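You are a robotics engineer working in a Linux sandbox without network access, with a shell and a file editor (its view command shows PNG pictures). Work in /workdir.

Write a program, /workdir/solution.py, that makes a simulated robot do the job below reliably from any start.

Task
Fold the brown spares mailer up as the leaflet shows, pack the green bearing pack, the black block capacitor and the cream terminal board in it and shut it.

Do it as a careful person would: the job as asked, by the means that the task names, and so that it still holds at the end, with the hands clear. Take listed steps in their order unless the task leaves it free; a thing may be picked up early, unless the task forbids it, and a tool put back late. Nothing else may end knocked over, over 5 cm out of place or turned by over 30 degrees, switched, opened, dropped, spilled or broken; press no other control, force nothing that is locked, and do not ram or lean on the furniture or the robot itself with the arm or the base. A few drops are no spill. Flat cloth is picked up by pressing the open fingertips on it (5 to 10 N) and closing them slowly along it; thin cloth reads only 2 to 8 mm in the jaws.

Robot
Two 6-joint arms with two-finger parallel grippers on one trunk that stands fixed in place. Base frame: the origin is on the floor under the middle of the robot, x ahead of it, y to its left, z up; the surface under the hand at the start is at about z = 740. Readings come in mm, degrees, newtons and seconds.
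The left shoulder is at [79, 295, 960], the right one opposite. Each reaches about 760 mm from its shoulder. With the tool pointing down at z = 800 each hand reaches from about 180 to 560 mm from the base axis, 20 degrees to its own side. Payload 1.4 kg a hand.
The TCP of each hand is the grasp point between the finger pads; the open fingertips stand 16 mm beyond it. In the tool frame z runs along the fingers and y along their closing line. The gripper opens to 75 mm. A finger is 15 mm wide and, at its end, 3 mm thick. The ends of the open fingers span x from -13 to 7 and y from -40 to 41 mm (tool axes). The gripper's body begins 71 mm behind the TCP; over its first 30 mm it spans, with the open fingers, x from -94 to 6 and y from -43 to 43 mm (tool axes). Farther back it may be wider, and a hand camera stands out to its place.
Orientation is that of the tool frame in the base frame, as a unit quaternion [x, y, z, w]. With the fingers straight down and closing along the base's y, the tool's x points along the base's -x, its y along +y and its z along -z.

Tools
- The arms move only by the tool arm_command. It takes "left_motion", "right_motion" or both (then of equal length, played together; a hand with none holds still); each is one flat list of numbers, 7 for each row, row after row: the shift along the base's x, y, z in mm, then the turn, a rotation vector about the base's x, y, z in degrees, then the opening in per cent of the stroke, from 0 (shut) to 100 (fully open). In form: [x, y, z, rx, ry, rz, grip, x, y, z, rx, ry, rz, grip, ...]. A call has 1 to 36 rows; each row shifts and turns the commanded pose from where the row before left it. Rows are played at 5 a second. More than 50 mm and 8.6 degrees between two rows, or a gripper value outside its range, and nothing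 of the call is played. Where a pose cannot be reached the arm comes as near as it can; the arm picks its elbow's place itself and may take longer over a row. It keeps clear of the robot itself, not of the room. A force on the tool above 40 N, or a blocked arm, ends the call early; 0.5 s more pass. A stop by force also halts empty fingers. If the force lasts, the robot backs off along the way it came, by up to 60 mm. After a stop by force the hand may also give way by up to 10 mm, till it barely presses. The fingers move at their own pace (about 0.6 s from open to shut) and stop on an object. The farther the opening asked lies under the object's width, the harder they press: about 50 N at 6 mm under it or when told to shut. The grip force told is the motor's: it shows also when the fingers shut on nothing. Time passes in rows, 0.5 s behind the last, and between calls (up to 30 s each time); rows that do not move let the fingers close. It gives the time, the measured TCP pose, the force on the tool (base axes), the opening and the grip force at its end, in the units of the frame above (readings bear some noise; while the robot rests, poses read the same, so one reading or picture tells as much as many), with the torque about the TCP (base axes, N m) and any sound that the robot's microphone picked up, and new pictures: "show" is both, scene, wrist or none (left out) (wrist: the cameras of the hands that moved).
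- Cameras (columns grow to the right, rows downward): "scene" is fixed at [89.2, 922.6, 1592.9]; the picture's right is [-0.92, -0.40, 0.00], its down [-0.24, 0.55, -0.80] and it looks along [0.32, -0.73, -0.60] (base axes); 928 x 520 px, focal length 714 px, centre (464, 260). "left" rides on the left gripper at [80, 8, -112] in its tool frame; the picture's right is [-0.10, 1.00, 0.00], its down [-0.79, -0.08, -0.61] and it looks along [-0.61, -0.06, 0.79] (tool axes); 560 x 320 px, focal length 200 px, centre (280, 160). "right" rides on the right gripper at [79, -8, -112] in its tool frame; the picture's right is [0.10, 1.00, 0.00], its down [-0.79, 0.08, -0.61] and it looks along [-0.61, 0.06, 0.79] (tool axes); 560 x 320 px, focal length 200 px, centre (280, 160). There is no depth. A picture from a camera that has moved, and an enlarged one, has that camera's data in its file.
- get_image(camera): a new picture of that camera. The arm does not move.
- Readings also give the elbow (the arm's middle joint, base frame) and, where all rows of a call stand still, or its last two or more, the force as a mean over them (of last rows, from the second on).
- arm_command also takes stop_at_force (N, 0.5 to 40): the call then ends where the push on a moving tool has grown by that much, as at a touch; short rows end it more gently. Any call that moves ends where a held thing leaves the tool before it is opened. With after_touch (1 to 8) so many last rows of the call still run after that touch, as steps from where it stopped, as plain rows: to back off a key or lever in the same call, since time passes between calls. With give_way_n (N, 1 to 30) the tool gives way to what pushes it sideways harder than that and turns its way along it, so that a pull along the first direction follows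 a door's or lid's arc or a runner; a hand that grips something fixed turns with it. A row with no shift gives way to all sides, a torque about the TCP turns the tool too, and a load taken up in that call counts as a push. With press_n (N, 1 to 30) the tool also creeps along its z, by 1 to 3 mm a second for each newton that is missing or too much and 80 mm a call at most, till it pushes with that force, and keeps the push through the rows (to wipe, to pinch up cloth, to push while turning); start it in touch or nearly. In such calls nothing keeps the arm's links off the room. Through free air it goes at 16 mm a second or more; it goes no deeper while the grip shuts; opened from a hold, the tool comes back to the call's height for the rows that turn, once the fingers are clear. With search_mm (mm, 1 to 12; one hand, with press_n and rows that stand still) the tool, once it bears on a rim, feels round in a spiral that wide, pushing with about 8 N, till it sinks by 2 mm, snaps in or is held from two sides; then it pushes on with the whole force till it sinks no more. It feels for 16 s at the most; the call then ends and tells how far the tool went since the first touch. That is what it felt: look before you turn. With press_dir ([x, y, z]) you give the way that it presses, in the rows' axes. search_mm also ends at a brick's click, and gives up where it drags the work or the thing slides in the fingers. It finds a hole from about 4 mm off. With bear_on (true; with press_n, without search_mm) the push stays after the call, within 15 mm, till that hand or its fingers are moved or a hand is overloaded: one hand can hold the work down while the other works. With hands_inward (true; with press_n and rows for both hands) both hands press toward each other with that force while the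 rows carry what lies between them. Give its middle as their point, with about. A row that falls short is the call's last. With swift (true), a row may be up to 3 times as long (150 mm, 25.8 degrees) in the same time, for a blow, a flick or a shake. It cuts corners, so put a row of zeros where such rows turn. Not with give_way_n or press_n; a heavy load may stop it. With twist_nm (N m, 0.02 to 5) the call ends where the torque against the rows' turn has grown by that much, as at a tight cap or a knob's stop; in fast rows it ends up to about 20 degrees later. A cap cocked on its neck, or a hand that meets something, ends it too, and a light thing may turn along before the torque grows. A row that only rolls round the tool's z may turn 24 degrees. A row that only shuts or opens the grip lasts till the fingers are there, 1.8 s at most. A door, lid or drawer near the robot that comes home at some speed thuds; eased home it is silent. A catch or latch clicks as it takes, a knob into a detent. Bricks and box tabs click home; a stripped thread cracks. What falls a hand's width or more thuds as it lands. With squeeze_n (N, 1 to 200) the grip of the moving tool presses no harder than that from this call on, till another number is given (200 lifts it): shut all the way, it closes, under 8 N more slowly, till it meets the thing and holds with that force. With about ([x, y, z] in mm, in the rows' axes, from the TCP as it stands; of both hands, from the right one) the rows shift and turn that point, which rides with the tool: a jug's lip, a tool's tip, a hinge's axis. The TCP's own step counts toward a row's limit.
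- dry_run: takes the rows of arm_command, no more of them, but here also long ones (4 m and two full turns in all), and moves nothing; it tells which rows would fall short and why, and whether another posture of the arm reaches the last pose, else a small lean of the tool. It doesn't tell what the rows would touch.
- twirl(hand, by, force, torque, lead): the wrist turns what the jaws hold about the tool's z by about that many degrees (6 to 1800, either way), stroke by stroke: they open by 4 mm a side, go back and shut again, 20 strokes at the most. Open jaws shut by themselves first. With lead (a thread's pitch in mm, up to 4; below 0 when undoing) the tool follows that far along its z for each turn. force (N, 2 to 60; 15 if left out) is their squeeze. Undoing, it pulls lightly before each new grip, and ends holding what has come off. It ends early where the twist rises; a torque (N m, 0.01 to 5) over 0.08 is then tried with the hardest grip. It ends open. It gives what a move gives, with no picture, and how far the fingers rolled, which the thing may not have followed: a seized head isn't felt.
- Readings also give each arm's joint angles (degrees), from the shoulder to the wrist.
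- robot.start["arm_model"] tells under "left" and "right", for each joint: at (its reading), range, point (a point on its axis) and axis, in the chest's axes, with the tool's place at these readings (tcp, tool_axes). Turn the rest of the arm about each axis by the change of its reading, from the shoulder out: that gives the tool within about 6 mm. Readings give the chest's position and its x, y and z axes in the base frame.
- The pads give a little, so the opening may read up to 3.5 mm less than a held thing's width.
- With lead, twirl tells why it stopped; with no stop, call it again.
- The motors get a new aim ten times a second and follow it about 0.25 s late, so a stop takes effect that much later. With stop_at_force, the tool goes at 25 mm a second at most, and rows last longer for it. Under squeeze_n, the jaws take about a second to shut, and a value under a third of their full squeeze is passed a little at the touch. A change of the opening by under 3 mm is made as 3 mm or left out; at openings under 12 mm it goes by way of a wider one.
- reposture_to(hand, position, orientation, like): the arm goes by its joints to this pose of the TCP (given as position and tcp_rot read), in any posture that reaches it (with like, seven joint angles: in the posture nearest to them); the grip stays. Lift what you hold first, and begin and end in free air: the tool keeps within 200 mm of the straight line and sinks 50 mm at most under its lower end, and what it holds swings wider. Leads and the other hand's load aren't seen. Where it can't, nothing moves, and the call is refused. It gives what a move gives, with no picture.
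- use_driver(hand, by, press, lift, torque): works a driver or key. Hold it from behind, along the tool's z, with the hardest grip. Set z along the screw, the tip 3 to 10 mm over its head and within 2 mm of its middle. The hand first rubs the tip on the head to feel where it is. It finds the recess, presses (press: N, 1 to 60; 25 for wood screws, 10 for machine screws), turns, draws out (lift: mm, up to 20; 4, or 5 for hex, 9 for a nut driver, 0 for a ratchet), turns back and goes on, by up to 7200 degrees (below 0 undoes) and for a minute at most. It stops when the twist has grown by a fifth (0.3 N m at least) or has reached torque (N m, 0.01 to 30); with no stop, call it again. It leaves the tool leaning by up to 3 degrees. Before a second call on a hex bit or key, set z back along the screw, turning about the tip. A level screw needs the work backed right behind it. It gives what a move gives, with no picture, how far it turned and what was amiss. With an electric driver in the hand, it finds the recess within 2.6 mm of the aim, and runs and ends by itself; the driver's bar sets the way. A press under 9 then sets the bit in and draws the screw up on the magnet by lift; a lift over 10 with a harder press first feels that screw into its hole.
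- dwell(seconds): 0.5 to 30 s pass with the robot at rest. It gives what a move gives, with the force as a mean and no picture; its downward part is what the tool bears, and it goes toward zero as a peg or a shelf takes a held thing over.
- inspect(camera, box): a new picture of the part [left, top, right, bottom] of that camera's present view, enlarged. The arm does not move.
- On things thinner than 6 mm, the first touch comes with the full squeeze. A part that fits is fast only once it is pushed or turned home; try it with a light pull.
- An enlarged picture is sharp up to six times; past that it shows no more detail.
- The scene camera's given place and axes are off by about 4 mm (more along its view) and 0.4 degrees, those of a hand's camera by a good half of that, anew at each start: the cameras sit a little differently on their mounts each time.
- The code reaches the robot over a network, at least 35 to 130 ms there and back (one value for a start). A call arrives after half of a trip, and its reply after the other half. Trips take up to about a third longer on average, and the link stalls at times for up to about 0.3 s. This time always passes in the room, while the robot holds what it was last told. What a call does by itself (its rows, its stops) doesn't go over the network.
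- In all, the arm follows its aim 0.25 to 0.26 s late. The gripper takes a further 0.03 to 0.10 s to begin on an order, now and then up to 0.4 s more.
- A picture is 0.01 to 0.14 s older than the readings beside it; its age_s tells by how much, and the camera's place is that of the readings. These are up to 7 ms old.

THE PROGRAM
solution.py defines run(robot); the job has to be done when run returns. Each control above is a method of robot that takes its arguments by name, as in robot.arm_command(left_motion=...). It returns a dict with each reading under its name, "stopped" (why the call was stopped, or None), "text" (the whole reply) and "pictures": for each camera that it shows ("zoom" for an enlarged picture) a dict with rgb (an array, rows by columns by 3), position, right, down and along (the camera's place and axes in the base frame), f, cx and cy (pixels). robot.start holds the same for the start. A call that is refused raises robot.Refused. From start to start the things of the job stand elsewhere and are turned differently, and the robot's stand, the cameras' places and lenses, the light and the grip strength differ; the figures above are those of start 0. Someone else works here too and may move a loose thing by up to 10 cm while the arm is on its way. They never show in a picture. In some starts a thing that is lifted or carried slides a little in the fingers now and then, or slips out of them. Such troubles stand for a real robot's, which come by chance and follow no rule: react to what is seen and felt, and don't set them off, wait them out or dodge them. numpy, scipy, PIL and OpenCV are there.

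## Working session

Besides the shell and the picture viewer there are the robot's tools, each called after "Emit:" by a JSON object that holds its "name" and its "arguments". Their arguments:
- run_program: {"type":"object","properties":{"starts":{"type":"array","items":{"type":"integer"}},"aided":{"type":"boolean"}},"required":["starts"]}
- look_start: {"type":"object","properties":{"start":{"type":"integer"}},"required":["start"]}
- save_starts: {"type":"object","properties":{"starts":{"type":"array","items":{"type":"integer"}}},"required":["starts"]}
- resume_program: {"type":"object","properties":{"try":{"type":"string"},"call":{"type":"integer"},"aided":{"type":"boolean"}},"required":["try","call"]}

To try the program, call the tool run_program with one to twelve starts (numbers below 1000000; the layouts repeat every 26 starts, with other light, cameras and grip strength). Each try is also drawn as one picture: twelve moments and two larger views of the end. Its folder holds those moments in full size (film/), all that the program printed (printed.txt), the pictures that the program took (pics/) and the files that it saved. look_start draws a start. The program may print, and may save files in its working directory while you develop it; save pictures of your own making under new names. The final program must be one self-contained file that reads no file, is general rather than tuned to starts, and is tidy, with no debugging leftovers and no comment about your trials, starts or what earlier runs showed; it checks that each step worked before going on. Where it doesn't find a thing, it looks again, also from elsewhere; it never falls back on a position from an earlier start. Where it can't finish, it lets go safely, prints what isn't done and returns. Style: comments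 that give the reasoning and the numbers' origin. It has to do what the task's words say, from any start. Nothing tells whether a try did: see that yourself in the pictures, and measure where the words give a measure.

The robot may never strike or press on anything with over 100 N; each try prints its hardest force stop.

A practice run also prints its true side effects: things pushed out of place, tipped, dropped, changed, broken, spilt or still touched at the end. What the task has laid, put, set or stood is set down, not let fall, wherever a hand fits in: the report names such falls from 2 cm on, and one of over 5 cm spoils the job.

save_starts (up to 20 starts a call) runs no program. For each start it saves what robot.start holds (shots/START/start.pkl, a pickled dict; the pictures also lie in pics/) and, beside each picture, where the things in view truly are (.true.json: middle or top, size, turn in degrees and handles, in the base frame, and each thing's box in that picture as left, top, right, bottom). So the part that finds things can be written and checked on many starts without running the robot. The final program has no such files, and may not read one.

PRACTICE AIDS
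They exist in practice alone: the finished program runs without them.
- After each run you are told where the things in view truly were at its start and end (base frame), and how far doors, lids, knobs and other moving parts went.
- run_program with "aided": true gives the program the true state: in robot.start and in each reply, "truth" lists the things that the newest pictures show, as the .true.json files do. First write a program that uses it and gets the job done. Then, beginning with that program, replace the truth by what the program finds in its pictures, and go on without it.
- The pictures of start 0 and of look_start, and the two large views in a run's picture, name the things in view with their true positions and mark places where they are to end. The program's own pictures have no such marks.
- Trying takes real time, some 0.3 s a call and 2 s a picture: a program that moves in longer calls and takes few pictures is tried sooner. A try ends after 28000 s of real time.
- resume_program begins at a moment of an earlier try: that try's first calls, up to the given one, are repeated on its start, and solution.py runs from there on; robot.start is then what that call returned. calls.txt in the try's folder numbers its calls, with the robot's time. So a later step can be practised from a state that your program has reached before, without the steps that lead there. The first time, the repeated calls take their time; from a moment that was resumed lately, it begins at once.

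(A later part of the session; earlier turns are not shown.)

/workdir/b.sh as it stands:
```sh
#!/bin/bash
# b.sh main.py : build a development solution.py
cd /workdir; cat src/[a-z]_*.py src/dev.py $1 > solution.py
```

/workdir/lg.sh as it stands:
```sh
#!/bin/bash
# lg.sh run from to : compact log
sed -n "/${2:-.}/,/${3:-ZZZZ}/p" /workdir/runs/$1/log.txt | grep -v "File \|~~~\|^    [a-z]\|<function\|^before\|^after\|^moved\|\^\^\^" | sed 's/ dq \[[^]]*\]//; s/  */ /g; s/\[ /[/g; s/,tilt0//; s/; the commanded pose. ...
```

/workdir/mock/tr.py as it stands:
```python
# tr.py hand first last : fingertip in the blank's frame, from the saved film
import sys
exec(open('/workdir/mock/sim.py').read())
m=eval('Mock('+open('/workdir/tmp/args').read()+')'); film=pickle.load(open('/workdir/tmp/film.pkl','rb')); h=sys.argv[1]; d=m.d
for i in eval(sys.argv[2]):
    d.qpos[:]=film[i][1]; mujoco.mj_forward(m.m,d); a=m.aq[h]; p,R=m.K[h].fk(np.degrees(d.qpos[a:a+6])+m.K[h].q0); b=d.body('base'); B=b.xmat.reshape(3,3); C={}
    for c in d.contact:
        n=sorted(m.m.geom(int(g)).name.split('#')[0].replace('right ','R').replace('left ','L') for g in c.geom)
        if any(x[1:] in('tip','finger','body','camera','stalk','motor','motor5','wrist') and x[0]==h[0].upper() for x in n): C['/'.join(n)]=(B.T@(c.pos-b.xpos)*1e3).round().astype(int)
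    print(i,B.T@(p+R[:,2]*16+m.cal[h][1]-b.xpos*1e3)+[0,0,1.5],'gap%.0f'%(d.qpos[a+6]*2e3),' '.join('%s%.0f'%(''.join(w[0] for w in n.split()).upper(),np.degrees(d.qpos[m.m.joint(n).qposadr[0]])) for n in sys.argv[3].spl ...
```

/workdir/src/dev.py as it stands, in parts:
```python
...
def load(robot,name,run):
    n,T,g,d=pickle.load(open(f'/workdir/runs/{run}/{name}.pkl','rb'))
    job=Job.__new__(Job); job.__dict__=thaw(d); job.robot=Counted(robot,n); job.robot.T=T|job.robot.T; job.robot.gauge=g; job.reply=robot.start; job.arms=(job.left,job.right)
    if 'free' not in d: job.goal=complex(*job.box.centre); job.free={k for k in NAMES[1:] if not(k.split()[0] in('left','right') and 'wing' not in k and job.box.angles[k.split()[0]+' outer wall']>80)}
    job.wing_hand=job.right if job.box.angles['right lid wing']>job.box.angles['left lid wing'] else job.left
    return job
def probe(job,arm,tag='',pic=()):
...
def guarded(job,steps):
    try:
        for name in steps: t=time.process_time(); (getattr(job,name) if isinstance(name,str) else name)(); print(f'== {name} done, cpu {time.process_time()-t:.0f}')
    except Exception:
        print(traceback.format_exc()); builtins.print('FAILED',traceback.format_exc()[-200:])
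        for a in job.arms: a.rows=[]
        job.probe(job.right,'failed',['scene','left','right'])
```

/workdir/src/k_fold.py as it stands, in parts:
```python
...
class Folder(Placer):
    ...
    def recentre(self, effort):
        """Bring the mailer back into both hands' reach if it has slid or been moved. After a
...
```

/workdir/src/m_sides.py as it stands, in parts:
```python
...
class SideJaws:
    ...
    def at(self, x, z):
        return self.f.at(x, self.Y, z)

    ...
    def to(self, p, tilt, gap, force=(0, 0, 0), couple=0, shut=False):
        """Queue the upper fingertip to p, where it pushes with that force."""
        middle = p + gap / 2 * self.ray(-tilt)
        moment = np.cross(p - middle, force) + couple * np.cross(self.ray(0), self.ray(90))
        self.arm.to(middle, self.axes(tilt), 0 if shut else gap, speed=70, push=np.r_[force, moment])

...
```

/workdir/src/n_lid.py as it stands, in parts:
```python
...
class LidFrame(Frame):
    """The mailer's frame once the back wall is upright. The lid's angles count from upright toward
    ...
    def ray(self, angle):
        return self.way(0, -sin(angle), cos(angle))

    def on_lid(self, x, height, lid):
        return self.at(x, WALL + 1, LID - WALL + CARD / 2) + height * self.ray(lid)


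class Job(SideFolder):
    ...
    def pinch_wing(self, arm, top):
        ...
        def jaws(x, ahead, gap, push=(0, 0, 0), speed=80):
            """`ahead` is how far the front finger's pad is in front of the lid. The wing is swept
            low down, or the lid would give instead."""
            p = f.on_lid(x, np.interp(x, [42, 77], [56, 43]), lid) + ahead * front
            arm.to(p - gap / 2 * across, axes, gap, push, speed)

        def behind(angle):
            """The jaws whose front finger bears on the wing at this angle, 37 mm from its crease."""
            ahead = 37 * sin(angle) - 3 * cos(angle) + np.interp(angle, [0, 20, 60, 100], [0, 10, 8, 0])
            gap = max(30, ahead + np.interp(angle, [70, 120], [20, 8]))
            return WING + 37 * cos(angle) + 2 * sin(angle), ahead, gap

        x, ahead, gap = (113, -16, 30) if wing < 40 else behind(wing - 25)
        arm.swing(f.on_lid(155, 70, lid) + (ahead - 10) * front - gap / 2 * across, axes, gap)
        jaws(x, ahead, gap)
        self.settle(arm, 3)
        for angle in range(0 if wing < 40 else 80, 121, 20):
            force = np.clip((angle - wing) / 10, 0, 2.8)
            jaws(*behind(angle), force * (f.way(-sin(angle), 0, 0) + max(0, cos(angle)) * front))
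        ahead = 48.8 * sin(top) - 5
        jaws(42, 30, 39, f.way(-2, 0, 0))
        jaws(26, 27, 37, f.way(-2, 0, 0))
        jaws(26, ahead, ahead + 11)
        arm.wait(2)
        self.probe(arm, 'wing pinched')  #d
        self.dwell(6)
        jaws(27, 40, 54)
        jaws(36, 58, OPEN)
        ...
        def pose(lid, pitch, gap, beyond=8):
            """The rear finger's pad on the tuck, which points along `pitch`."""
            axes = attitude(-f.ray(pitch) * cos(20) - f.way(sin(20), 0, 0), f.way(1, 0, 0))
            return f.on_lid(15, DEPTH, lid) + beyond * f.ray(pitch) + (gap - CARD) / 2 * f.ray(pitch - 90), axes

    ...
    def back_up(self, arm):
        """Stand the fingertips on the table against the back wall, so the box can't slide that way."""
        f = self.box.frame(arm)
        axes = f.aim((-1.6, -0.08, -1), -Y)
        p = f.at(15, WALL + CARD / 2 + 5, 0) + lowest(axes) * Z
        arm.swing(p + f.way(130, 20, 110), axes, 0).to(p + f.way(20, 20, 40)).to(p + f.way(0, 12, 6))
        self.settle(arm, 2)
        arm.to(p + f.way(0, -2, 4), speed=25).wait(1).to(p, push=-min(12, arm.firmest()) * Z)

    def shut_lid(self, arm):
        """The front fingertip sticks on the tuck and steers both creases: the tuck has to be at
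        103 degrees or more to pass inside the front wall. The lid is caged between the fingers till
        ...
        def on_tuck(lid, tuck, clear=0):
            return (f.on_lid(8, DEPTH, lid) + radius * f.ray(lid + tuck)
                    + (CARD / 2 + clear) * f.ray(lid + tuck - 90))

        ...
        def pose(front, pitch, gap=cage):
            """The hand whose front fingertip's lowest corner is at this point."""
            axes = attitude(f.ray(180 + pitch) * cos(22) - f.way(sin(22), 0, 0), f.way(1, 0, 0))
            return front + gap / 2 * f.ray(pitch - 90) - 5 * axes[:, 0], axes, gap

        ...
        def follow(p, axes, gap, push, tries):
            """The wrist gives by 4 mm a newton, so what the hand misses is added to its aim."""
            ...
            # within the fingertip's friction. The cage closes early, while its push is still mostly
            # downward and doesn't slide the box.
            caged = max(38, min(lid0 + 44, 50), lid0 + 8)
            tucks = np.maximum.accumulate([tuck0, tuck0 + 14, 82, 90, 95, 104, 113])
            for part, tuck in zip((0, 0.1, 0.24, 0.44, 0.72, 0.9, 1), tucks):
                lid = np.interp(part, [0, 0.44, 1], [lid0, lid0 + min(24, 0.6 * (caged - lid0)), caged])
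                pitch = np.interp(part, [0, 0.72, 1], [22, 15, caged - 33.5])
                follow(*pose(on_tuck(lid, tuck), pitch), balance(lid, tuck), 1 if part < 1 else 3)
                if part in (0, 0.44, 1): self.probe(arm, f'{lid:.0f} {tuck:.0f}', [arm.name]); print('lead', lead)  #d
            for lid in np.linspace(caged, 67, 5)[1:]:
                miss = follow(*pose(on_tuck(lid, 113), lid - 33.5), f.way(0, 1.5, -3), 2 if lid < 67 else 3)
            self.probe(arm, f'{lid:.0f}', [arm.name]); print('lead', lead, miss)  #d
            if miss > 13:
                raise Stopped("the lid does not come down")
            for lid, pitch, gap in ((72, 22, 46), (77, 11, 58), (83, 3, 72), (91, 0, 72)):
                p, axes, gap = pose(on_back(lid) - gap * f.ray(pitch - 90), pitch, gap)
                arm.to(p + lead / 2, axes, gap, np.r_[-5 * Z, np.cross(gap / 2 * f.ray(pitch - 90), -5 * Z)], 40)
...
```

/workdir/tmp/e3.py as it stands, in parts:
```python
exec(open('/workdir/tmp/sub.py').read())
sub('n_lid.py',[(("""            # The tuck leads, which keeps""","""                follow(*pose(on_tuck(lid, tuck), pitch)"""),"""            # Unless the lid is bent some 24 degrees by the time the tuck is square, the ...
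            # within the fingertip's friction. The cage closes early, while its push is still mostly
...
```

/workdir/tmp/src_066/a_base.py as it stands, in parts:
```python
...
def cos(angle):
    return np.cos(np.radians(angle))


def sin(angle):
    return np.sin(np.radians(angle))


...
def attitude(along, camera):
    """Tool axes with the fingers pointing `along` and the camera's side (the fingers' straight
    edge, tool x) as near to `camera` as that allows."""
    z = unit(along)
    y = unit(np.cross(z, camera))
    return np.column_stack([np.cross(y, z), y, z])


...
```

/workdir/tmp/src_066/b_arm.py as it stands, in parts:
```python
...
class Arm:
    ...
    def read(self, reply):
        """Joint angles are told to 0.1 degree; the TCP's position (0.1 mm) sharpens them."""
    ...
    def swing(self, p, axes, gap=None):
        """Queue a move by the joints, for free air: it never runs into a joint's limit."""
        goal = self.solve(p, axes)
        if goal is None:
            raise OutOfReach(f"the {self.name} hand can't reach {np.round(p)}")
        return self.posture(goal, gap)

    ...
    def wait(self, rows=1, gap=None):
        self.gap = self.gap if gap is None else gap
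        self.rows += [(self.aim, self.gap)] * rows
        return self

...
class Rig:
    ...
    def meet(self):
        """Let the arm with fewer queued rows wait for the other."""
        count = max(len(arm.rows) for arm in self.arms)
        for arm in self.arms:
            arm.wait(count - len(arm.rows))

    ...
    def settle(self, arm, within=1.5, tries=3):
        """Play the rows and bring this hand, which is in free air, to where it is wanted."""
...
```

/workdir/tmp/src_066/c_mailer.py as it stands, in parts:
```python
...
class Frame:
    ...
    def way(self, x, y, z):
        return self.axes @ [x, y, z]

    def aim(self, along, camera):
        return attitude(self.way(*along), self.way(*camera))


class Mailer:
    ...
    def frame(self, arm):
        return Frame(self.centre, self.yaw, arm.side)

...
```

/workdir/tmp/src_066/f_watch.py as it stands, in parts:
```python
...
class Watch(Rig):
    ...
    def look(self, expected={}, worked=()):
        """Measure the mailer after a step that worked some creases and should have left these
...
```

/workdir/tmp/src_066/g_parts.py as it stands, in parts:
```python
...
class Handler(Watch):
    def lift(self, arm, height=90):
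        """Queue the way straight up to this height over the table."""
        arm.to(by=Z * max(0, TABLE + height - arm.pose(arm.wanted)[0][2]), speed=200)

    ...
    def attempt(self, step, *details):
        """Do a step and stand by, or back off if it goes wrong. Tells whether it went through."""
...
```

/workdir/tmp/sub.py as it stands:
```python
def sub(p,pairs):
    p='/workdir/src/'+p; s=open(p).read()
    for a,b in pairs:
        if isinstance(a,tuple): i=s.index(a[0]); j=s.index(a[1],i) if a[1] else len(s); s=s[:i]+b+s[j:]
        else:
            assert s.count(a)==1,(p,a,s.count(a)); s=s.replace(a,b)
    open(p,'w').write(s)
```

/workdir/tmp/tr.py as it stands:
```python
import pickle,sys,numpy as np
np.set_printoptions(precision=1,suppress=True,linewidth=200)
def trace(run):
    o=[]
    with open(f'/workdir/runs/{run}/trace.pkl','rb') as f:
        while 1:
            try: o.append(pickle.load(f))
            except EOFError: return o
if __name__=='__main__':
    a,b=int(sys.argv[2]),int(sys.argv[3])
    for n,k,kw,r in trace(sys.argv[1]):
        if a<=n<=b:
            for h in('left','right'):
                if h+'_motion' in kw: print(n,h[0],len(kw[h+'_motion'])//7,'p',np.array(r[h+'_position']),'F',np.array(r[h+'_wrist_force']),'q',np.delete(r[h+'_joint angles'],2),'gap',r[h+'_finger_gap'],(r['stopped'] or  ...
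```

```bash
cd /workdir; cat > lg2.sh <<'E'
#!/bin/bash
./lg.sh "$@" | tr '\n' '~' | sed -E 's/~ (green|black|cream) \[[^]]*\] yaw [^ ]* in box \[[^]]*\] [-0-9]+ tilt [0-9]+//g' | tr '~' '\n' | cut -c1-200
E
chmod +x lg2.sh; ./lg2.sh $(ls runs | tail -1)
```

```text
[wing pinched] c372 t797 box(403,-15,-89) BW90 FW89 LIW100 LLW18 LOW90 LWT80 lid-24 RIW98 RLW162 RWT82  r tip [26.3 75.4 114.8] miss [1.7 2.1 -3. ] F [0.1 0.5 -0.5] gap 23.9
[look RLW] c377 t809 box(403,-15,-89) LBE90 LFE90 RBE90 RFE90 RLW95 ROW90  share 0.87 (404,-14,-90) RLW96 FW93 BW91 lid-25 | d(1.4,0.6,-0.6) FW+4 LLW-3
[wing pinched] c385 t824 box(403,-13,-89) LLW157 RWT83  l tip [24.2 77. 118. ] miss [3.5 1.9 -7. ] F [0.2 0.8 -0.7] gap 25.4
[look LLW] c390 t836 box(404,-13,-89) LLW93  share 0.86 (404,-13,-90) LLW91 FW94 BW90 lid-24 | d(0.7,0.2,-0.6) FW+4
CHECKPOINT wings call 390
[tuck pinched] c395 t846 box(407,-13,-89) lid-22 tuck36  l tip [17.6 98.6 174.6] miss [-2.6 1.3 -7.2] F [-0.8 1.2 -2.2] gap 2.2
[tuck folded] c396 t848 box(406,-14,-89) lid-20 tuck97  l tip [18. 77.2 163.2] miss [-3. -1.1 4.2] F [0.3 -1.9 -2.5] gap 1.9
[look tuck] c401 t861 box(406,-14,-88) lid-18 tuck56  share 0.88 (407,-14,-89) tuck53 FW93 BW90 lid-17 | d(1.4,-0.1,-0.6) FW+4 tuck-4
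CHECKPOINT flaps call 401
== flaps done, cpu 5
[-17 53] c407 t868 box(406,-14,-88)   r tip [1.1 91.8 209.1] miss [2.3 -2.9 -5.1] F [0.4 -0.5 -0.1] gap 41.9
lead [-2. -0.1 -3.6]
[7 90] c411 t872 box(406,-14,-88) lid9 tuck95  r tip [3.1 22.6 168.3] miss [0.3 2.6 2.6] F [0.7 -0.2 -2.6] gap 41.9
lead [0.9 0. 1. ]
[38 113] c417 t877 box(406,-14,-88) lid28 tuck124  r tip [2.8 -1.5 120.3] miss [0.6 -21.9 -5.3] F [0.3 -0.2 -2.3] gap 42.2
lead [-18. -0.5 -4.7]
 !! 419 stopped in row 1 (right hand): the held thing left the tool
 !! 422 stopped in row 1 (right hand): the held thing left the tool
[67] c429 t887 box(406,-14,-88) lid71 tuck107  r tip [4.2 -35.3 74.4] miss [-0.6 6.2 2.5] F [-0.3 3.4 -4.4] gap 42.2
lead [4.1 -0. 1. ] 8.704429077870616
[shut] c431 t890 box(406,-14,-88) lid91 tuck88  r tip [8.6 -44.8 59.1] miss [-5.2 -5.2 3. ] F [-0.6 -1. -7.6] gap 71.9
ajar -1.8
[look lid] c438 t906 box(406,-14,-88)   share 0.94 (406,-15,-89) lid93 FW89 BW92 | d(-0.0,-0.8,-0.6) 
```

```bash
cd /workdir; python3 tmp/tr.py 066_start16 366 371; python3 tmp/tr.py 070_start16 366 372; python3 tmp/tr.py 067_start16 366 373; ./lg.sh 067_start16 | grep -A1 -E 'behind' | cut -c1-200 | tail -1
```

```text
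366 l 11 p [361.9  72.3 819.3] F [1.4 0.5 2.5] q [ 45.2  19.1 126.5   6.2 117.9  38. ] gap 36.0 
367 l 1 p [367.3  66.6 822.8] F [ 4. -3. -2.] q [ 45.4  19.  126.5   4.3 118.4  38.3] gap 36.0 
368 l 1 p [364.7  69.9 824.8] F [ 4.9 -2.9 -2.3] q [ 45.4  18.2 126.9   5.2 118.5  38.2] gap 36.0 
369 l 13 p [363.6  70.2 797.1] F [-2.2  1.9 11.6] q [ 45.6  22.8 128.8  -1.1 118.8  38.2] gap 9.0 
369 r 13 p [ 506.7 -148.8  830.5] F [ 8.1 -3.4 -2.3] q [  0.4  54.8  78.1  40.9  17.  -54.5] gap 30.1 
370 r 1 p [ 510.4 -147.2  830.9] F [ 8.8 -4.1 -3.3] q [  0.5  54.3  79.2  37.3  17.  -52. ] gap 30.1 
371 r 15 p [485.  -61.  856.3] F [-7.9 -0.9  2.1] q [ 11.7  43.8  96.1   3.4  21.8 -22.7] gap 26.4 
366 l 11 p [362.3  72.1 819.8] F [ 0.8 -0.2  2. ] q [ 45.1  19.  126.5   6.2 117.8  38. ] gap 36.0 
367 l 1 p [367.4  66.3 823.6] F [ 4.6 -4.7 -1.9] q [ 45.4  18.9 126.5   4.3 118.2  38.3] gap 36.0 
368 l 1 p [364.6  70.2 823.6] F [ 4.8 -4.  -3.9] q [ 45.4  18.4 126.8   5.3 118.5  38.3] gap 36.0 
369 l 13 p [363.5  70.2 797. ] F [ 0.2  0.7 12. ] q [ 45.6  22.8 128.7  -1.  118.6  38.1] gap 9.0 
369 r 13 p [ 505.2 -148.7  829.2] F [ 8.3 -4.3 -2.4] q [  0.4  54.7  78.6  40.5  17.2 -54. ] gap 30.1 
370 r 1 p [ 513.2 -146.9  832.4] F [ 2.  -2.6 -3.6] q [  0.6  54.4  78.5  37.7  17.1 -53. ] gap 30.1 
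371 r 1 p [ 509.6 -145.6  833.5] F [ 7.6 -2.2 -2.7] q [  0.7  54.2  78.5  38.8  17.  -52.9] gap 30.1 
372 r 15 p [481.3 -59.4 855.6] F [-6.2 -0.4  1.2] q [ 11.9  43.9  96.    4.3  21.3 -22.7] gap 23.9 
366 l 11 p [362.5  71.3 819.7] F [1.2 0.  2.4] q [ 45.1  19.1 126.2   6.4 117.7  37.9] gap 36.0 
367 l 1 p [367.2  67.1 823. ] F [ 3.5 -3.2 -1.9] q [ 45.3  19.  126.4   4.5 118.3  38.1] gap 36.0 
368 l 1 p [363.5  71.2 821.8] F [ 5.3 -3.6 -2.4] q [ 45.5  18.7 126.8   5.5 118.7  38.2] gap 36.0 
369 l 13 p [363.5  70.3 796.9] F [-0.1  0.8 12.2] q [ 45.5  22.7 128.8  -1.1 118.5  38.1] gap 9.0 
369 r 13 p [ 505.1 -149.2  829.1] F [ 7.9 -3.  -3.4] q [  0.3  54.5  79.1  39.8  17.  -53.8] gap 30.1 
370 r 1 p [ 510.3 -146.1  831.6] F [ 2.4 -0.5 -3.1] q [  0.6  54.3  78.9  37.7  17.  -52.6] gap 30.1 
 green [399.6 -16. 752. ] yaw 179.0 in box [-0. -2. 12.] -91 tilt 0
```

```bash
cd /workdir; cat > tmp/e4.py <<'E'
exec(open('/workdir/tmp/sub.py').read())
sub('n_lid.py',[("np.interp(x, [42, 77], [56, 43])","np.interp(x, [42, 77], [56, 36])"),
("""            jaws(*behind(angle), force * (f.way(-sin(angle), 0, 0) + max(0, cos(angle)) * front))
""","""            jaws(*behind(angle), force * (f.way(-sin(angle), 0, 0) + max(0, cos(angle)) * front), 30 + angle / 3)
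""")])
E
python3 tmp/e4.py
cat > t/r.py <<'E'
def mishap(job):
    arm=job.right; holder=job.left
    f = job.box.frame(holder); p = f.at(85, -28, 46)
    holder.swing(p + 65 * Z, f.aim((0, sin(40), -cos(40)), -Y), 36).to(p + 25 * Z); job.settle(holder, 2); holder.to(p, speed=60).wait(3, 6).to(push=-7 * Z)
    f=LidFrame(arm,job.box); up, front = f.ray(-24), f.ray(66)
    axes = attitude(f.way(-cos(15), 0, 0) - up * sin(15) - front * sin(10), -up)
    arm.swing(f.on_lid(155,70,-24)-25*front,axes,0).to(f.on_lid(55,50,-24)-20*front).to(f.on_lid(55,50,20),push=3*f.ray(110),speed=40).wait(3)
    job.probe(arm,'pushed',['scene'])
    arm.to(f.on_lid(55,50,-35)).to(by=f.way(100,0,0)); job.meet(); holder.to().wait(2, 36).to(by=65 * Z); job.lift(arm,160)
def run(robot):
    job=load(robot,'packed','066_start16')
    guarded(job,[lambda:job.attempt(mishap,job),lambda:job.look({'lid':0},['lid']),'flaps',lambda:job.recentre(0),lambda:job.attempt(job.shut_lid,job.right),lambda:job.look({"lid": 90, "tuck": 88}, ["lid"])])
E
./b.sh t/r.py
```

```text
(no output)
```

Emit:
{"name": "resume_program", "arguments": {"try": "066_start16", "call": 365, "aided": true}}

```text
start 16: the program ran to its end; ended at 957 s after 94 calls; force stops 0; side effects: none; picture: runs/071_start16/film.png
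truly, at the start (base frame, mm): brown spares mailer middle [380.0, 100.0, 742.0], turned -111.0 degrees; green bearing pack middle [540.0, 225.0, 749.0], turned -122.0 degrees; brown spares mailer inside top [384.0, 99.0, 743.0], turned -111.0 degrees; black block capacitor middle [589.0, 393.0, 750.0], turned 100.0 degrees; cream terminal board middle [489.0, -236.0, 751.0], turned 22.0 degrees; brown spares mailer right front ear middle [262.0, 29.0, 742.0], turned to -0.0 degrees (shut 90.0, open 0.0); brown spares mailer right wall top middle [325.0, -39.0, 742.0], turned to -0.0 degrees (shut 90.0, open 0.0); brown spares mailer right outer wall middle [337.0, -9.0, 742.0], turned to -0.0 degrees (shut 90.0, open 0.0); brown spares mailer right inner wall middle [314.0, -69.0, 742.0], turned to -0.0 degrees (shut 90.0, open 0.0); brown spares mailer front wall middle [301.0, 131.0, 742.0], turned to -0.0 degrees (shut 90.0, open 0.0); brown spares mailer right back ear middle [418.0, -33.0, 742.0], turned to -0.0 degrees (shut 90.0, open 0.0); brown spares mailer left front ear middle [342.0, 233.0, 742.0], turned to -0.0 degrees (shut 90.0, open 0.0); brown spares mailer left outer wall middle [423.0, 210.0, 742.0], turned to -0.0 degrees (shut 90.0, open 0.0); brown spares mailer left wall top middle [435.0, 240.0, 742.0], turned to -0.0 degrees (shut 90.0, open 0.0); brown spares mailer back wall middle [460.0, 69.0, 742.0], turned to -0.1 degrees (shut 90.0, open 0.0); brown spares mailer left inner wall middle [446.0, 269.0, 742.0], turned to -0.0 degrees (shut 90.0, open 0.0)
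truly, at the end (base frame, mm): brown spares mailer middle [439.0, -7.0, 741.0], turned -89.0 degrees; green bearing pack middle [425.0, -7.0, 752.0], turned 179.0 degrees; brown spares mailer inside top [443.0, -7.0, 743.0], turned -89.0 degrees; black block capacitor middle [425.0, 40.0, 753.0], turned -1.0 degrees; cream terminal board middle [426.0, -50.0, 754.0], turned 179.0 degrees; brown spares mailer tuck flap middle [379.0, -9.0, 860.0], turned to 43.0 degrees (shut 90.0, open 0.0); brown spares mailer left lid wing middle [435.0, 68.0, 815.0], turned to 93.5 degrees (shut 90.0, open 0.0); brown spares mailer right lid wing middle [438.0, -83.0, 815.0], turned to 93.7 degrees (shut 90.0, open 0.0); brown spares mailer left wall top middle [437.0, 78.0, 800.0], turned to 81.6 degrees (shut 90.0, open 0.0); brown spares mailer right wall top middle [441.0, -92.0, 800.0], turned to 82.5 degrees (shut 90.0, open 0.0); brown spares mailer left outer wall middle [437.0, 81.0, 771.0], turned to 89.6 degrees (shut 90.0, open 0.0); brown spares mailer right outer wall middle [441.0, -96.0, 771.0], turned to 89.6 degrees (shut 90.0, open 0.0); brown spares mailer lid middle [449.0, -7.0, 831.0], turned to 53.4 degrees (shut 90.0, open 0.0); brown spares mailer right inner wall middle [441.0, -89.0, 772.0], turned to 96.8 degrees (shut 90.0, open 0.0); brown spares mailer front wall middle [383.0, -8.0, 770.0], turned to 91.0 degrees (shut 90.0, open 0.0); brown spares mailer back wall middle [495.0, -6.0, 771.0], turned to 91.1 degrees (shut 90.0, open 0.0)
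truly, parts that move: brown spares mailer right front ear turns from 90 (shut) to 0 (open) degrees: -0 at the start, -0 to 89.5 on the way, 89.5 at the end; brown spares mailer right wall top turns from 90 (shut) to 0 (open) degrees: -0 at the start, -0 to 82.5 on the way, 82.5 at the end; brown spares mailer right outer wall turns from 90 (shut) to 0 (open) degrees: -0 at the start, -0 to 90 on the way, 89.6 at the end; brown spares mailer right inner wall turns from 90 (shut) to 0 (open) degrees: -0 at the start, -0 to 98.2 on the way, 96.8 at the end; brown spares mailer front wall turns from 90 (shut) to 0 (open) degrees: -0 at the start, -0 to 91.1 on the way, 91 at the end; brown spares mailer right back ear turns from 90 (shut) to 0 (open) degrees: -0 at the start, -0 to 89.5 on the way, 89.5 at the end; brown spares mailer left front ear turns from 90 (shut) to 0 (open) degrees: -0 at the start, -0 to -0 on the way, -0 at the end; brown spares mailer left outer wall turns from 90 (shut) to 0 (open) degrees: -0 at the start, -0 to 90.3 on the way, 89.6 at the end
```

```bash
cd /workdir; ./lg2.sh $(ls runs | tail -1)
```

```text
[pushed] c370 t793 box(400,-17,-92) BW91 FW89 LIW100 LLW18 LOW90 LWT81 lid22 RIW98 RLW11 ROW90 RWT81  r tip [58.5 38.9 99.4] miss [-3.5 1.5 7.1] F [-0.6 -3.2 -0.4] gap 0.0
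[look lid] c374 t799 box(400,-17,-91) LBE90 LFE90 lid1 RBE90 RFE90 RLW0  share 0.88 (402,-17,-91) lid-2 FW94 BW92 | d(2.8,0.5,0.1) FW+4 lid-3
[wing pinched] c381 t816 box(399,-19,-92) BW90 lid-3 RLW159  r tip [25.8 51.6 117.2] miss [1.8 4.9 -1.8] F [0. 0.6 -1.2] gap 24.5
[look RLW] c386 t828 box(399,-19,-92) LIW98 RLW94  share 0.87 (400,-18,-92) RLW93 FW94 BW90 lid-4 | d(1.5,0.6,0.0) FW+4 LLW-3
[look ] c394 t845 box(409,-7,-90) FW91  share 0.88 (410,-6,-91) FW95 BW90 lid-4 | d(1.1,0.8,-0.7) FW+4
[wing pinched] c400 t860 box(409,-7,-90) LLW159 lid-5  l tip [25.9 57.4 120.6] miss [1.6 1.2 -5.2] F [-0.6 1. -0.7] gap 25.7
[look LLW] c405 t872 box(409,-7,-90) LLW94 lid-3  share 0.88 (409,-6,-91) LLW92 FW95 BW90 lid-3 | d(0.5,1.0,-0.6) FW+4
CHECKPOINT wings call 405
 !! 408 stopped in row 7 (left hand): the held thing left the tool
[tuck pinched] c409 t881 box(435,-8,-89) lid1 tuck37  l tip [13. 63.8 191.6] miss [2. -4.5 -16.2] F [-1. 1.9 -3.4] gap 1.9
[tuck folded] c410 t884 box(435,-8,-89) lid-12 tuck92  l tip [13.5 76.4 169.6] miss [1.5 -0.3 -2.2] F [0.1 0.1 -3.4] gap 1.9
[look tuck] c417 t898 box(434,-9,-88) lid-2 tuck53  share 0.85 (434,-9,-88) tuck48 FW94 BW89 lid-2 | d(0.8,-0.2,-0.2) FW+3 tuck-4
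CHECKPOINT flaps call 417
== flaps done, cpu 8
[look ] c426 t916 box(422,-4,-91) FW90  share 0.89 (422,-4,-91) FW93 BW90 lid-2 | d(0.8,0.4,-0.2) FW+3 tuck-4
[-2 49] c432 t924 box(422,-4,-91)   r tip [3.1 58.3 210.4] miss [0.3 -2.5 -6.1] F [-0.2 0.2 -1. ] gap 42.5
lead [-1.7 0. -4.2]
[22 90] c436 t927 box(422,-4,-91) lid28 tuck80  r tip [5.2 3.5 159.3] miss [-1.8 -3.2 -3.7] F [-0.7 2. -5.7] gap 42.5
lead [-3. 0.1 -3.2]
[42 113] c442 t932 box(441,-5,-89) lid53 tuck86  r tip [8.4 -5.5 114.1] miss [-5.3 -0.4 4. ] F [-0.2 3.1 -3.3] gap 42.8
lead [1.5 -0. 4. ]
[67] c450 t938 box(441,-5,-89) lid73 tuck74  r tip [10.5 -29.4 80. ] miss [-7.1 9.4 7.8] F [-0.2 2.4 -1. ] gap 42.8
lead [9. -0.2 7.9] 1.3037932433180899
[shut] c452 t941 box(442,-5,-89) lid86 tuck43  r tip [10.2 -43.1 64.8] miss [-6.9 -4.4 0.8] F [-1.2 -0.7 -9.1] gap 71.6
ajar 3.5
TROUBLE Stopped('the lid is not home')
[look lid] c459 t956 box(442,-5,-89) FW91 lid53  share 0.91 (443,-4,-89) lid53 FW91 BW92 | d(1.4,0.6,0.2) 
```

```bash
cd /workdir; cat > tmp/e5.py <<'E'
exec(open('/workdir/tmp/sub.py').read())
sub('n_lid.py',[("""            self.settle(arm, 2)
            # Unless the lid""","""            self.settle(arm, 2)
            if -10 < lid0 < 10:     # creasing the tuck has drawn it back, which leaves 12 degrees of slack
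                follow(*pose(on_tuck(lid0, tuck0), 22), np.zeros(3), 1)
                lid0, tuck0 = lid0 + 12, tuck0 + 4
            # Unless the lid"""),
("if part in (0, 0.44, 1): self.probe","if part in (0, 0.44, 1) or lid0 > 0: self.probe")])
E
python3 tmp/e5.py; ./b.sh t/r.py
```

```text
(no output)
```

Emit:
{"name": "resume_program", "arguments": {"try": "066_start16", "call": 365, "aided": true}}

```text
start 16: the program ran to its end; ended at 962 s after 101 calls; force stops 0; side effects: none; picture: runs/072_start16/film.png
truly, at the start (base frame, mm): brown spares mailer middle [380.0, 100.0, 742.0], turned -111.0 degrees; green bearing pack middle [540.0, 225.0, 749.0], turned -122.0 degrees; brown spares mailer inside top [384.0, 99.0, 743.0], turned -111.0 degrees; black block capacitor middle [589.0, 393.0, 750.0], turned 100.0 degrees; cream terminal board middle [489.0, -236.0, 751.0], turned 22.0 degrees; brown spares mailer right front ear middle [262.0, 29.0, 742.0], turned to -0.0 degrees (shut 90.0, open 0.0); brown spares mailer right wall top middle [325.0, -39.0, 742.0], turned to -0.0 degrees (shut 90.0, open 0.0); brown spares mailer right outer wall middle [337.0, -9.0, 742.0], turned to -0.0 degrees (shut 90.0, open 0.0); brown spares mailer right inner wall middle [314.0, -69.0, 742.0], turned to -0.0 degrees (shut 90.0, open 0.0); brown spares mailer front wall middle [301.0, 131.0, 742.0], turned to -0.0 degrees (shut 90.0, open 0.0); brown spares mailer right back ear middle [418.0, -33.0, 742.0], turned to -0.0 degrees (shut 90.0, open 0.0); brown spares mailer left front ear middle [342.0, 233.0, 742.0], turned to -0.0 degrees (shut 90.0, open 0.0); brown spares mailer left outer wall middle [423.0, 210.0,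 742.0], turned to -0.0 degrees (shut 90.0, open 0.0); brown spares mailer left wall top middle [435.0, 240.0, 742.0], turned to -0.0 degrees (shut 90.0, open 0.0); brown spares mailer back wall middle [460.0, 69.0, 742.0], turned to -0.1 degrees (shut 90.0, open 0.0); brown spares mailer left inner wall middle [446.0, 269.0, 742.0], turned to -0.0 degrees (shut 90.0, open 0.0)
truly, at the end (base frame, mm): brown spares mailer middle [422.0, -6.0, 741.0], turned -92.0 degrees; green bearing pack middle [406.0, -5.0, 752.0], turned 175.0 degrees; brown spares mailer inside top [426.0, -6.0, 743.0], turned -92.0 degrees; black block capacitor middle [412.0, 40.0, 753.0], turned -4.0 degrees; cream terminal board middle [405.0, -48.0, 754.0], turned 175.0 degrees; brown spares mailer right wall top middle [419.0, -91.0, 800.0], turned to 82.9 degrees (shut 90.0, open 0.0); brown spares mailer left wall top middle [424.0, 79.0, 800.0], turned to 80.7 degrees (shut 90.0, open 0.0); brown spares mailer left outer wall middle [425.0, 82.0, 771.0], turned to 89.6 degrees (shut 90.0, open 0.0); brown spares mailer right outer wall middle [419.0, -95.0, 771.0], turned to 89.6 degrees (shut 90.0, open 0.0); brown spares mailer right lid wing middle [420.0, -81.0, 776.0], turned to 94.6 degrees (shut 90.0, open 0.0); brown spares mailer left lid wing middle [424.0, 69.0, 776.0], turned to 94.5 degrees (shut 90.0, open 0.0); brown spares mailer left inner wall middle [424.0, 75.0, 772.0], turned to 98.5 degrees (shut 90.0, open 0.0); brown spares mailer right inner wall middle [419.0, -88.0, 772.0], turned to 96.4 degrees (shut 90.0, open 0.0); brown spares mailer lid middle [422.0, -6.0, 797.0], turned to 91.1 degrees (shut 90.0, open 0.0); brown spares mailer front wall middle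 [365.0, -4.0, 770.0], turned to 89.1 degrees (shut 90.0, open 0.0); brown spares mailer tuck flap middle [368.0, -5.0, 769.0], turned to 88.4 degrees (shut 90.0, open 0.0)
truly, parts that move: brown spares mailer right front ear turns from 90 (shut) to 0 (open) degrees: -0 at the start, -0 to 89.5 on the way, 89.5 at the end; brown spares mailer right wall top turns from 90 (shut) to 0 (open) degrees: -0 at the start, -0 to 82.9 on the way, 82.9 at the end; brown spares mailer right outer wall turns from 90 (shut) to 0 (open) degrees: -0 at the start, -0 to 90.1 on the way, 89.6 at the end; brown spares mailer right inner wall turns from 90 (shut) to 0 (open) degrees: -0 at the start, -0 to 98.1 on the way, 96.4 at the end; brown spares mailer front wall turns from 90 (shut) to 0 (open) degrees: -0 at the start, -0 to 90.8 on the way, 89.1 at the end; brown spares mailer right back ear turns from 90 (shut) to 0 (open) degrees: -0 at the start, -0 to 89.5 on the way, 89.5 at the end; brown spares mailer left front ear turns from 90 (shut) to 0 (open) degrees: -0 at the start, -0 to 89.5 on the way, 89.5 at the end; brown spares mailer left outer wall turns from 90 (shut) to 0 (open) degrees: -0 at the start, -0 to 90.1 on the way, 89.6 at the end
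```

```bash
cd /workdir; ./lg2.sh $(ls runs | tail -1) 'CHECKPOINT wings'
```

```text
CHECKPOINT wings call 408
 !! 411 stopped in row 7 (left hand): the held thing left the tool
[tuck pinched] c412 t885 box(440,-6,-89) lid5 RIW96 tuck32  l tip [14.2 63. 188.1] miss [0.9 -3.1 -12.7] F [-0.7 1.4 -2.4] gap 2.2
[tuck folded] c413 t888 box(439,-6,-89) lid-8 tuck87  l tip [15. 76.4 169.9] miss [0. -0.2 -2.5] F [-0.3 0.7 -3.6] gap 2.2
[look tuck] c420 t902 box(439,-7,-88) lid-2 tuck50  share 0.90 (439,-8,-89) tuck46 FW94 BW89 lid-2 | d(0.3,-0.6,-0.7) FW+3 tuck-4
CHECKPOINT flaps call 420
== flaps done, cpu 8
[look ] c428 t919 box(425,-4,-92)   share 0.89 (425,-4,-92) FW93 BW90 lid-2 | d(0.2,-0.1,0.0) FW+3 tuck-4
[10 50] c435 t928 box(425,-4,-92) lid8  r tip [3.2 29.8 200.8] miss [0.2 -5.8 -7.1] F [-0.3 -0.4 -1. ] gap 42.5
lead [-4.7 0.2 -5.7]
[16 64] c437 t929 box(425,-4,-92) lid15 tuck68  r tip [3.1 12.3 182. ] miss [0.4 -5.4 -5.5] F [-0.3 0.2 -2.5] gap 42.5
lead [-5.2 0.2 -5.6]
[23 82] c439 t930 box(425,-4,-92) lid23 tuck82  r tip [3.5 -1.9 161.3] miss [-0.1 -5.1 -6. ] F [0.4 0.7 -2.7] gap 42.5
lead [-5.2 0.2 -5.9]
[34 90] c441 t931 box(425,-4,-92) lid36 tuck97  r tip [4.6 -14.5 134.4] miss [-1.1 -5.6 -0.9] F [0.5 0.9 -2.1] gap 42.5
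lead [-5.5 0.2 -2.4]
[42 95] c443 t932 box(425,-4,-92) lid42 tuck98  r tip [4.8 -19.1 122.9] miss [-2.2 -8.6 -2.6] F [-0.1 1.5 -2.6] gap 42.5
lead [-7.3 0.3 -2.6]
[47 104] c445 t934 box(425,-4,-92) lid49 tuck102  r tip [4.8 -23.1 110.1] miss [-1.4 -5.9 -2. ] F [-0.5 3.2 -4. ] gap 42.8
lead [-6.3 0.2 -2.1]
[50 113] c448 t935 box(425,-4,-92) lid51 tuck117  r tip [3.3 -18. 102.1] miss [0.3 -4.7 -1.3] F [-0. 3.1 -3.2] gap 42.8
lead [-4.8 0.2 -1.8]
 !! 455 stopped in row 1 (right hand): the held thing left the tool
[67] c457 t943 box(425,-4,-92) BW91 lid67 tuck111  r tip [3.9 -31.5 78.5] miss [-0.5 2.7 0.4] F [-0.3 2.6 -3.6] gap 42.5
lead [1.7 -0.1 0.1] 3.424030044701759
[shut] c459 t946 box(425,-4,-92) lid91 tuck88  r tip [8.4 -43. 58.2] miss [-5.1 -8.1 3.5] F [-0.5 -1.6 -6.9] gap 72.2
ajar -2.1
[look lid] c466 t961 box(425,-4,-92)   share 0.95 (425,-2,-92) lid94 FW89 BW92 | d(0.8,1.8,0.1) lid+3
```

```bash
cd /workdir
for s in 16 21; do ./lg2.sh 066_start$s 'CHECKPOINT back' 'CHECKPOINT ears' | grep -B5 -E "RETRY.*ear" | cut -c1-170; done; for r in runs/066_start*; do ./lg2.sh $(basename $r) | grep -E "RETRY|TROUBLE" | cut -c1-90 | tr '\n' ';' | sed "s/^/$(basename $r) /; s/stopped in //g; s/the force on the tool passed its limit at/F/g" | cut -c1-400; echo; done
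```

```text
CHECKPOINT walls call 163
== walls done, cpu 16
[flat] c165 t372 box(411,8,-93) BW96 FW88 RBE22  r tip [66.9 65.4 35.1] miss [-13. -32.3 -13.1] F [-5.8 -1.9 -2.6] gap 0.0
[flat] c173 t388 box(403,5,-99) BW59 FW69 RBE1  r tip [45.5 -68.2 19.2] miss [8.5 35.1 2.8] F [3.6 -4.5 1.6] gap 0.0
[look RFE RBE] c178 t400 box(403,5,-99)   share 0.91 (402,4,-99) RFE-14 RBE2 FW69 BW58 lid1 | d(-0.3,-1.1,0.3) RIW+3 LFE-3
RETRY ['right front ear', 'right back ear']
== walls done, cpu 15
[flat] c141 t335 box(405,7,-86) BW69 FW87 RBE148  r tip [53.6 35.9 27. ] miss [0.4 -2.7 -5. ] F [-0.6 0.9 -0.3] gap 0.0
 !! 146 stopped in row 10 (left hand): the force on the tool passed its limit at 40 N (the readings are from after the stop)
TROUBLE Stopped('stopped in row 10 (left hand): the force on the tool passed its limit at 40 N (the readings are from after the stop)
[look RFE RBE] c154 t358 box(418,13,-77) RBE87 RFE13  share 0.91 (419,14,-77) RFE11 RBE88 FW89 BW69 lid-6 | d(0.3,1.2,-0.1) LFE-4
RETRY ['right front ear']
066_start10 TROUBLE Stopped('row 4 (right hand): F ;RETRY ['left inner wall'];

066_start13 RETRY ['right lid wing'];RETRY ['right front ear', 'right back ear'];RETRY ['right inner wall'];TROUBLE Stopped('row 8 (right hand): F ;RETRY side 0;RETRY side 0;RETRY ['left inner wall'];RETRY ['left inner wall'];RETRY side 0;RETRY side 0;

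066_start14 RETRY ['left inner wall'];

066_start16 RETRY ['front wall'];RETRY ['right front ear', 'right back ear'];RETRY ['left inner wall'];RETRY ['right lid wing'];RETRY lid;RETRY lid;RETRY lid;RETRY lid;RETRY lid;


066_start19 RETRY ['front wall'];

066_start20 RETRY ['right front ear'];RETRY side 0;TROUBLE Stopped('the inner wall does not roll down');RETRY side 0;TROUBLE Stopped('the inner wall does not roll down');RETRY side 0;TROUBLE Stopped('the inner wall does not roll down');RETRY side 0;

066_start21 RETRY ['front wall'];TROUBLE Stopped('row 10 (left hand): F ;RETRY ['right front ear'];

066_start23 TROUBLE Stopped('row 10 (right hand): F;RETRY ['left inner wall'];

066_start24 TROUBLE Stopped('row 10 (right hand): F;TROUBLE Stopped('row 10 (right hand): F;TROUBLE Stopped('row 10 (right hand): F;TROUBLE Dropped('a part slipped from the fingers');

066_start25 RETRY ['front wall'];RETRY ['left lid wing'];RETRY ['left inner wall'];

066_start3 TROUBLE Stopped('row 1 (left hand): the arm was blocked (hand on something outs;RETRY ['front wall'];RETRY ['left inner wall'];
```

```bash
cd /workdir; ls; wc -l src/*.py; cat b.sh; cat t/a.py
```

```text
__pycache__
b.sh
exp
lg.sh
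lg2.sh
m.py
mk.sh
mock
pics
runs
shots
solution.py
src
start0
t
tmp
trace.pkl
zm.py
    81 src/a_base.py
   357 src/b_arm.py
   123 src/c_mailer.py
   429 src/d_sight.py
   107 src/dev.py
   205 src/f_watch.py
   306 src/g_parts.py
   131 src/h_place.py
   186 src/k_fold.py
   156 src/l_walls.py
   191 src/m_sides.py
   246 src/n_lid.py
  2518 total
#!/bin/bash
# b.sh main.py : build a development solution.py
cd /workdir; cat src/[a-z]_*.py src/dev.py $1 > solution.py
def run(robot):
    job=Job(Counted(robot))
    guarded(job,['set_out',lambda:save(job,'placed'),'walls','sides','fill',lambda:save(job,'packed'),'flaps','shut'])
```

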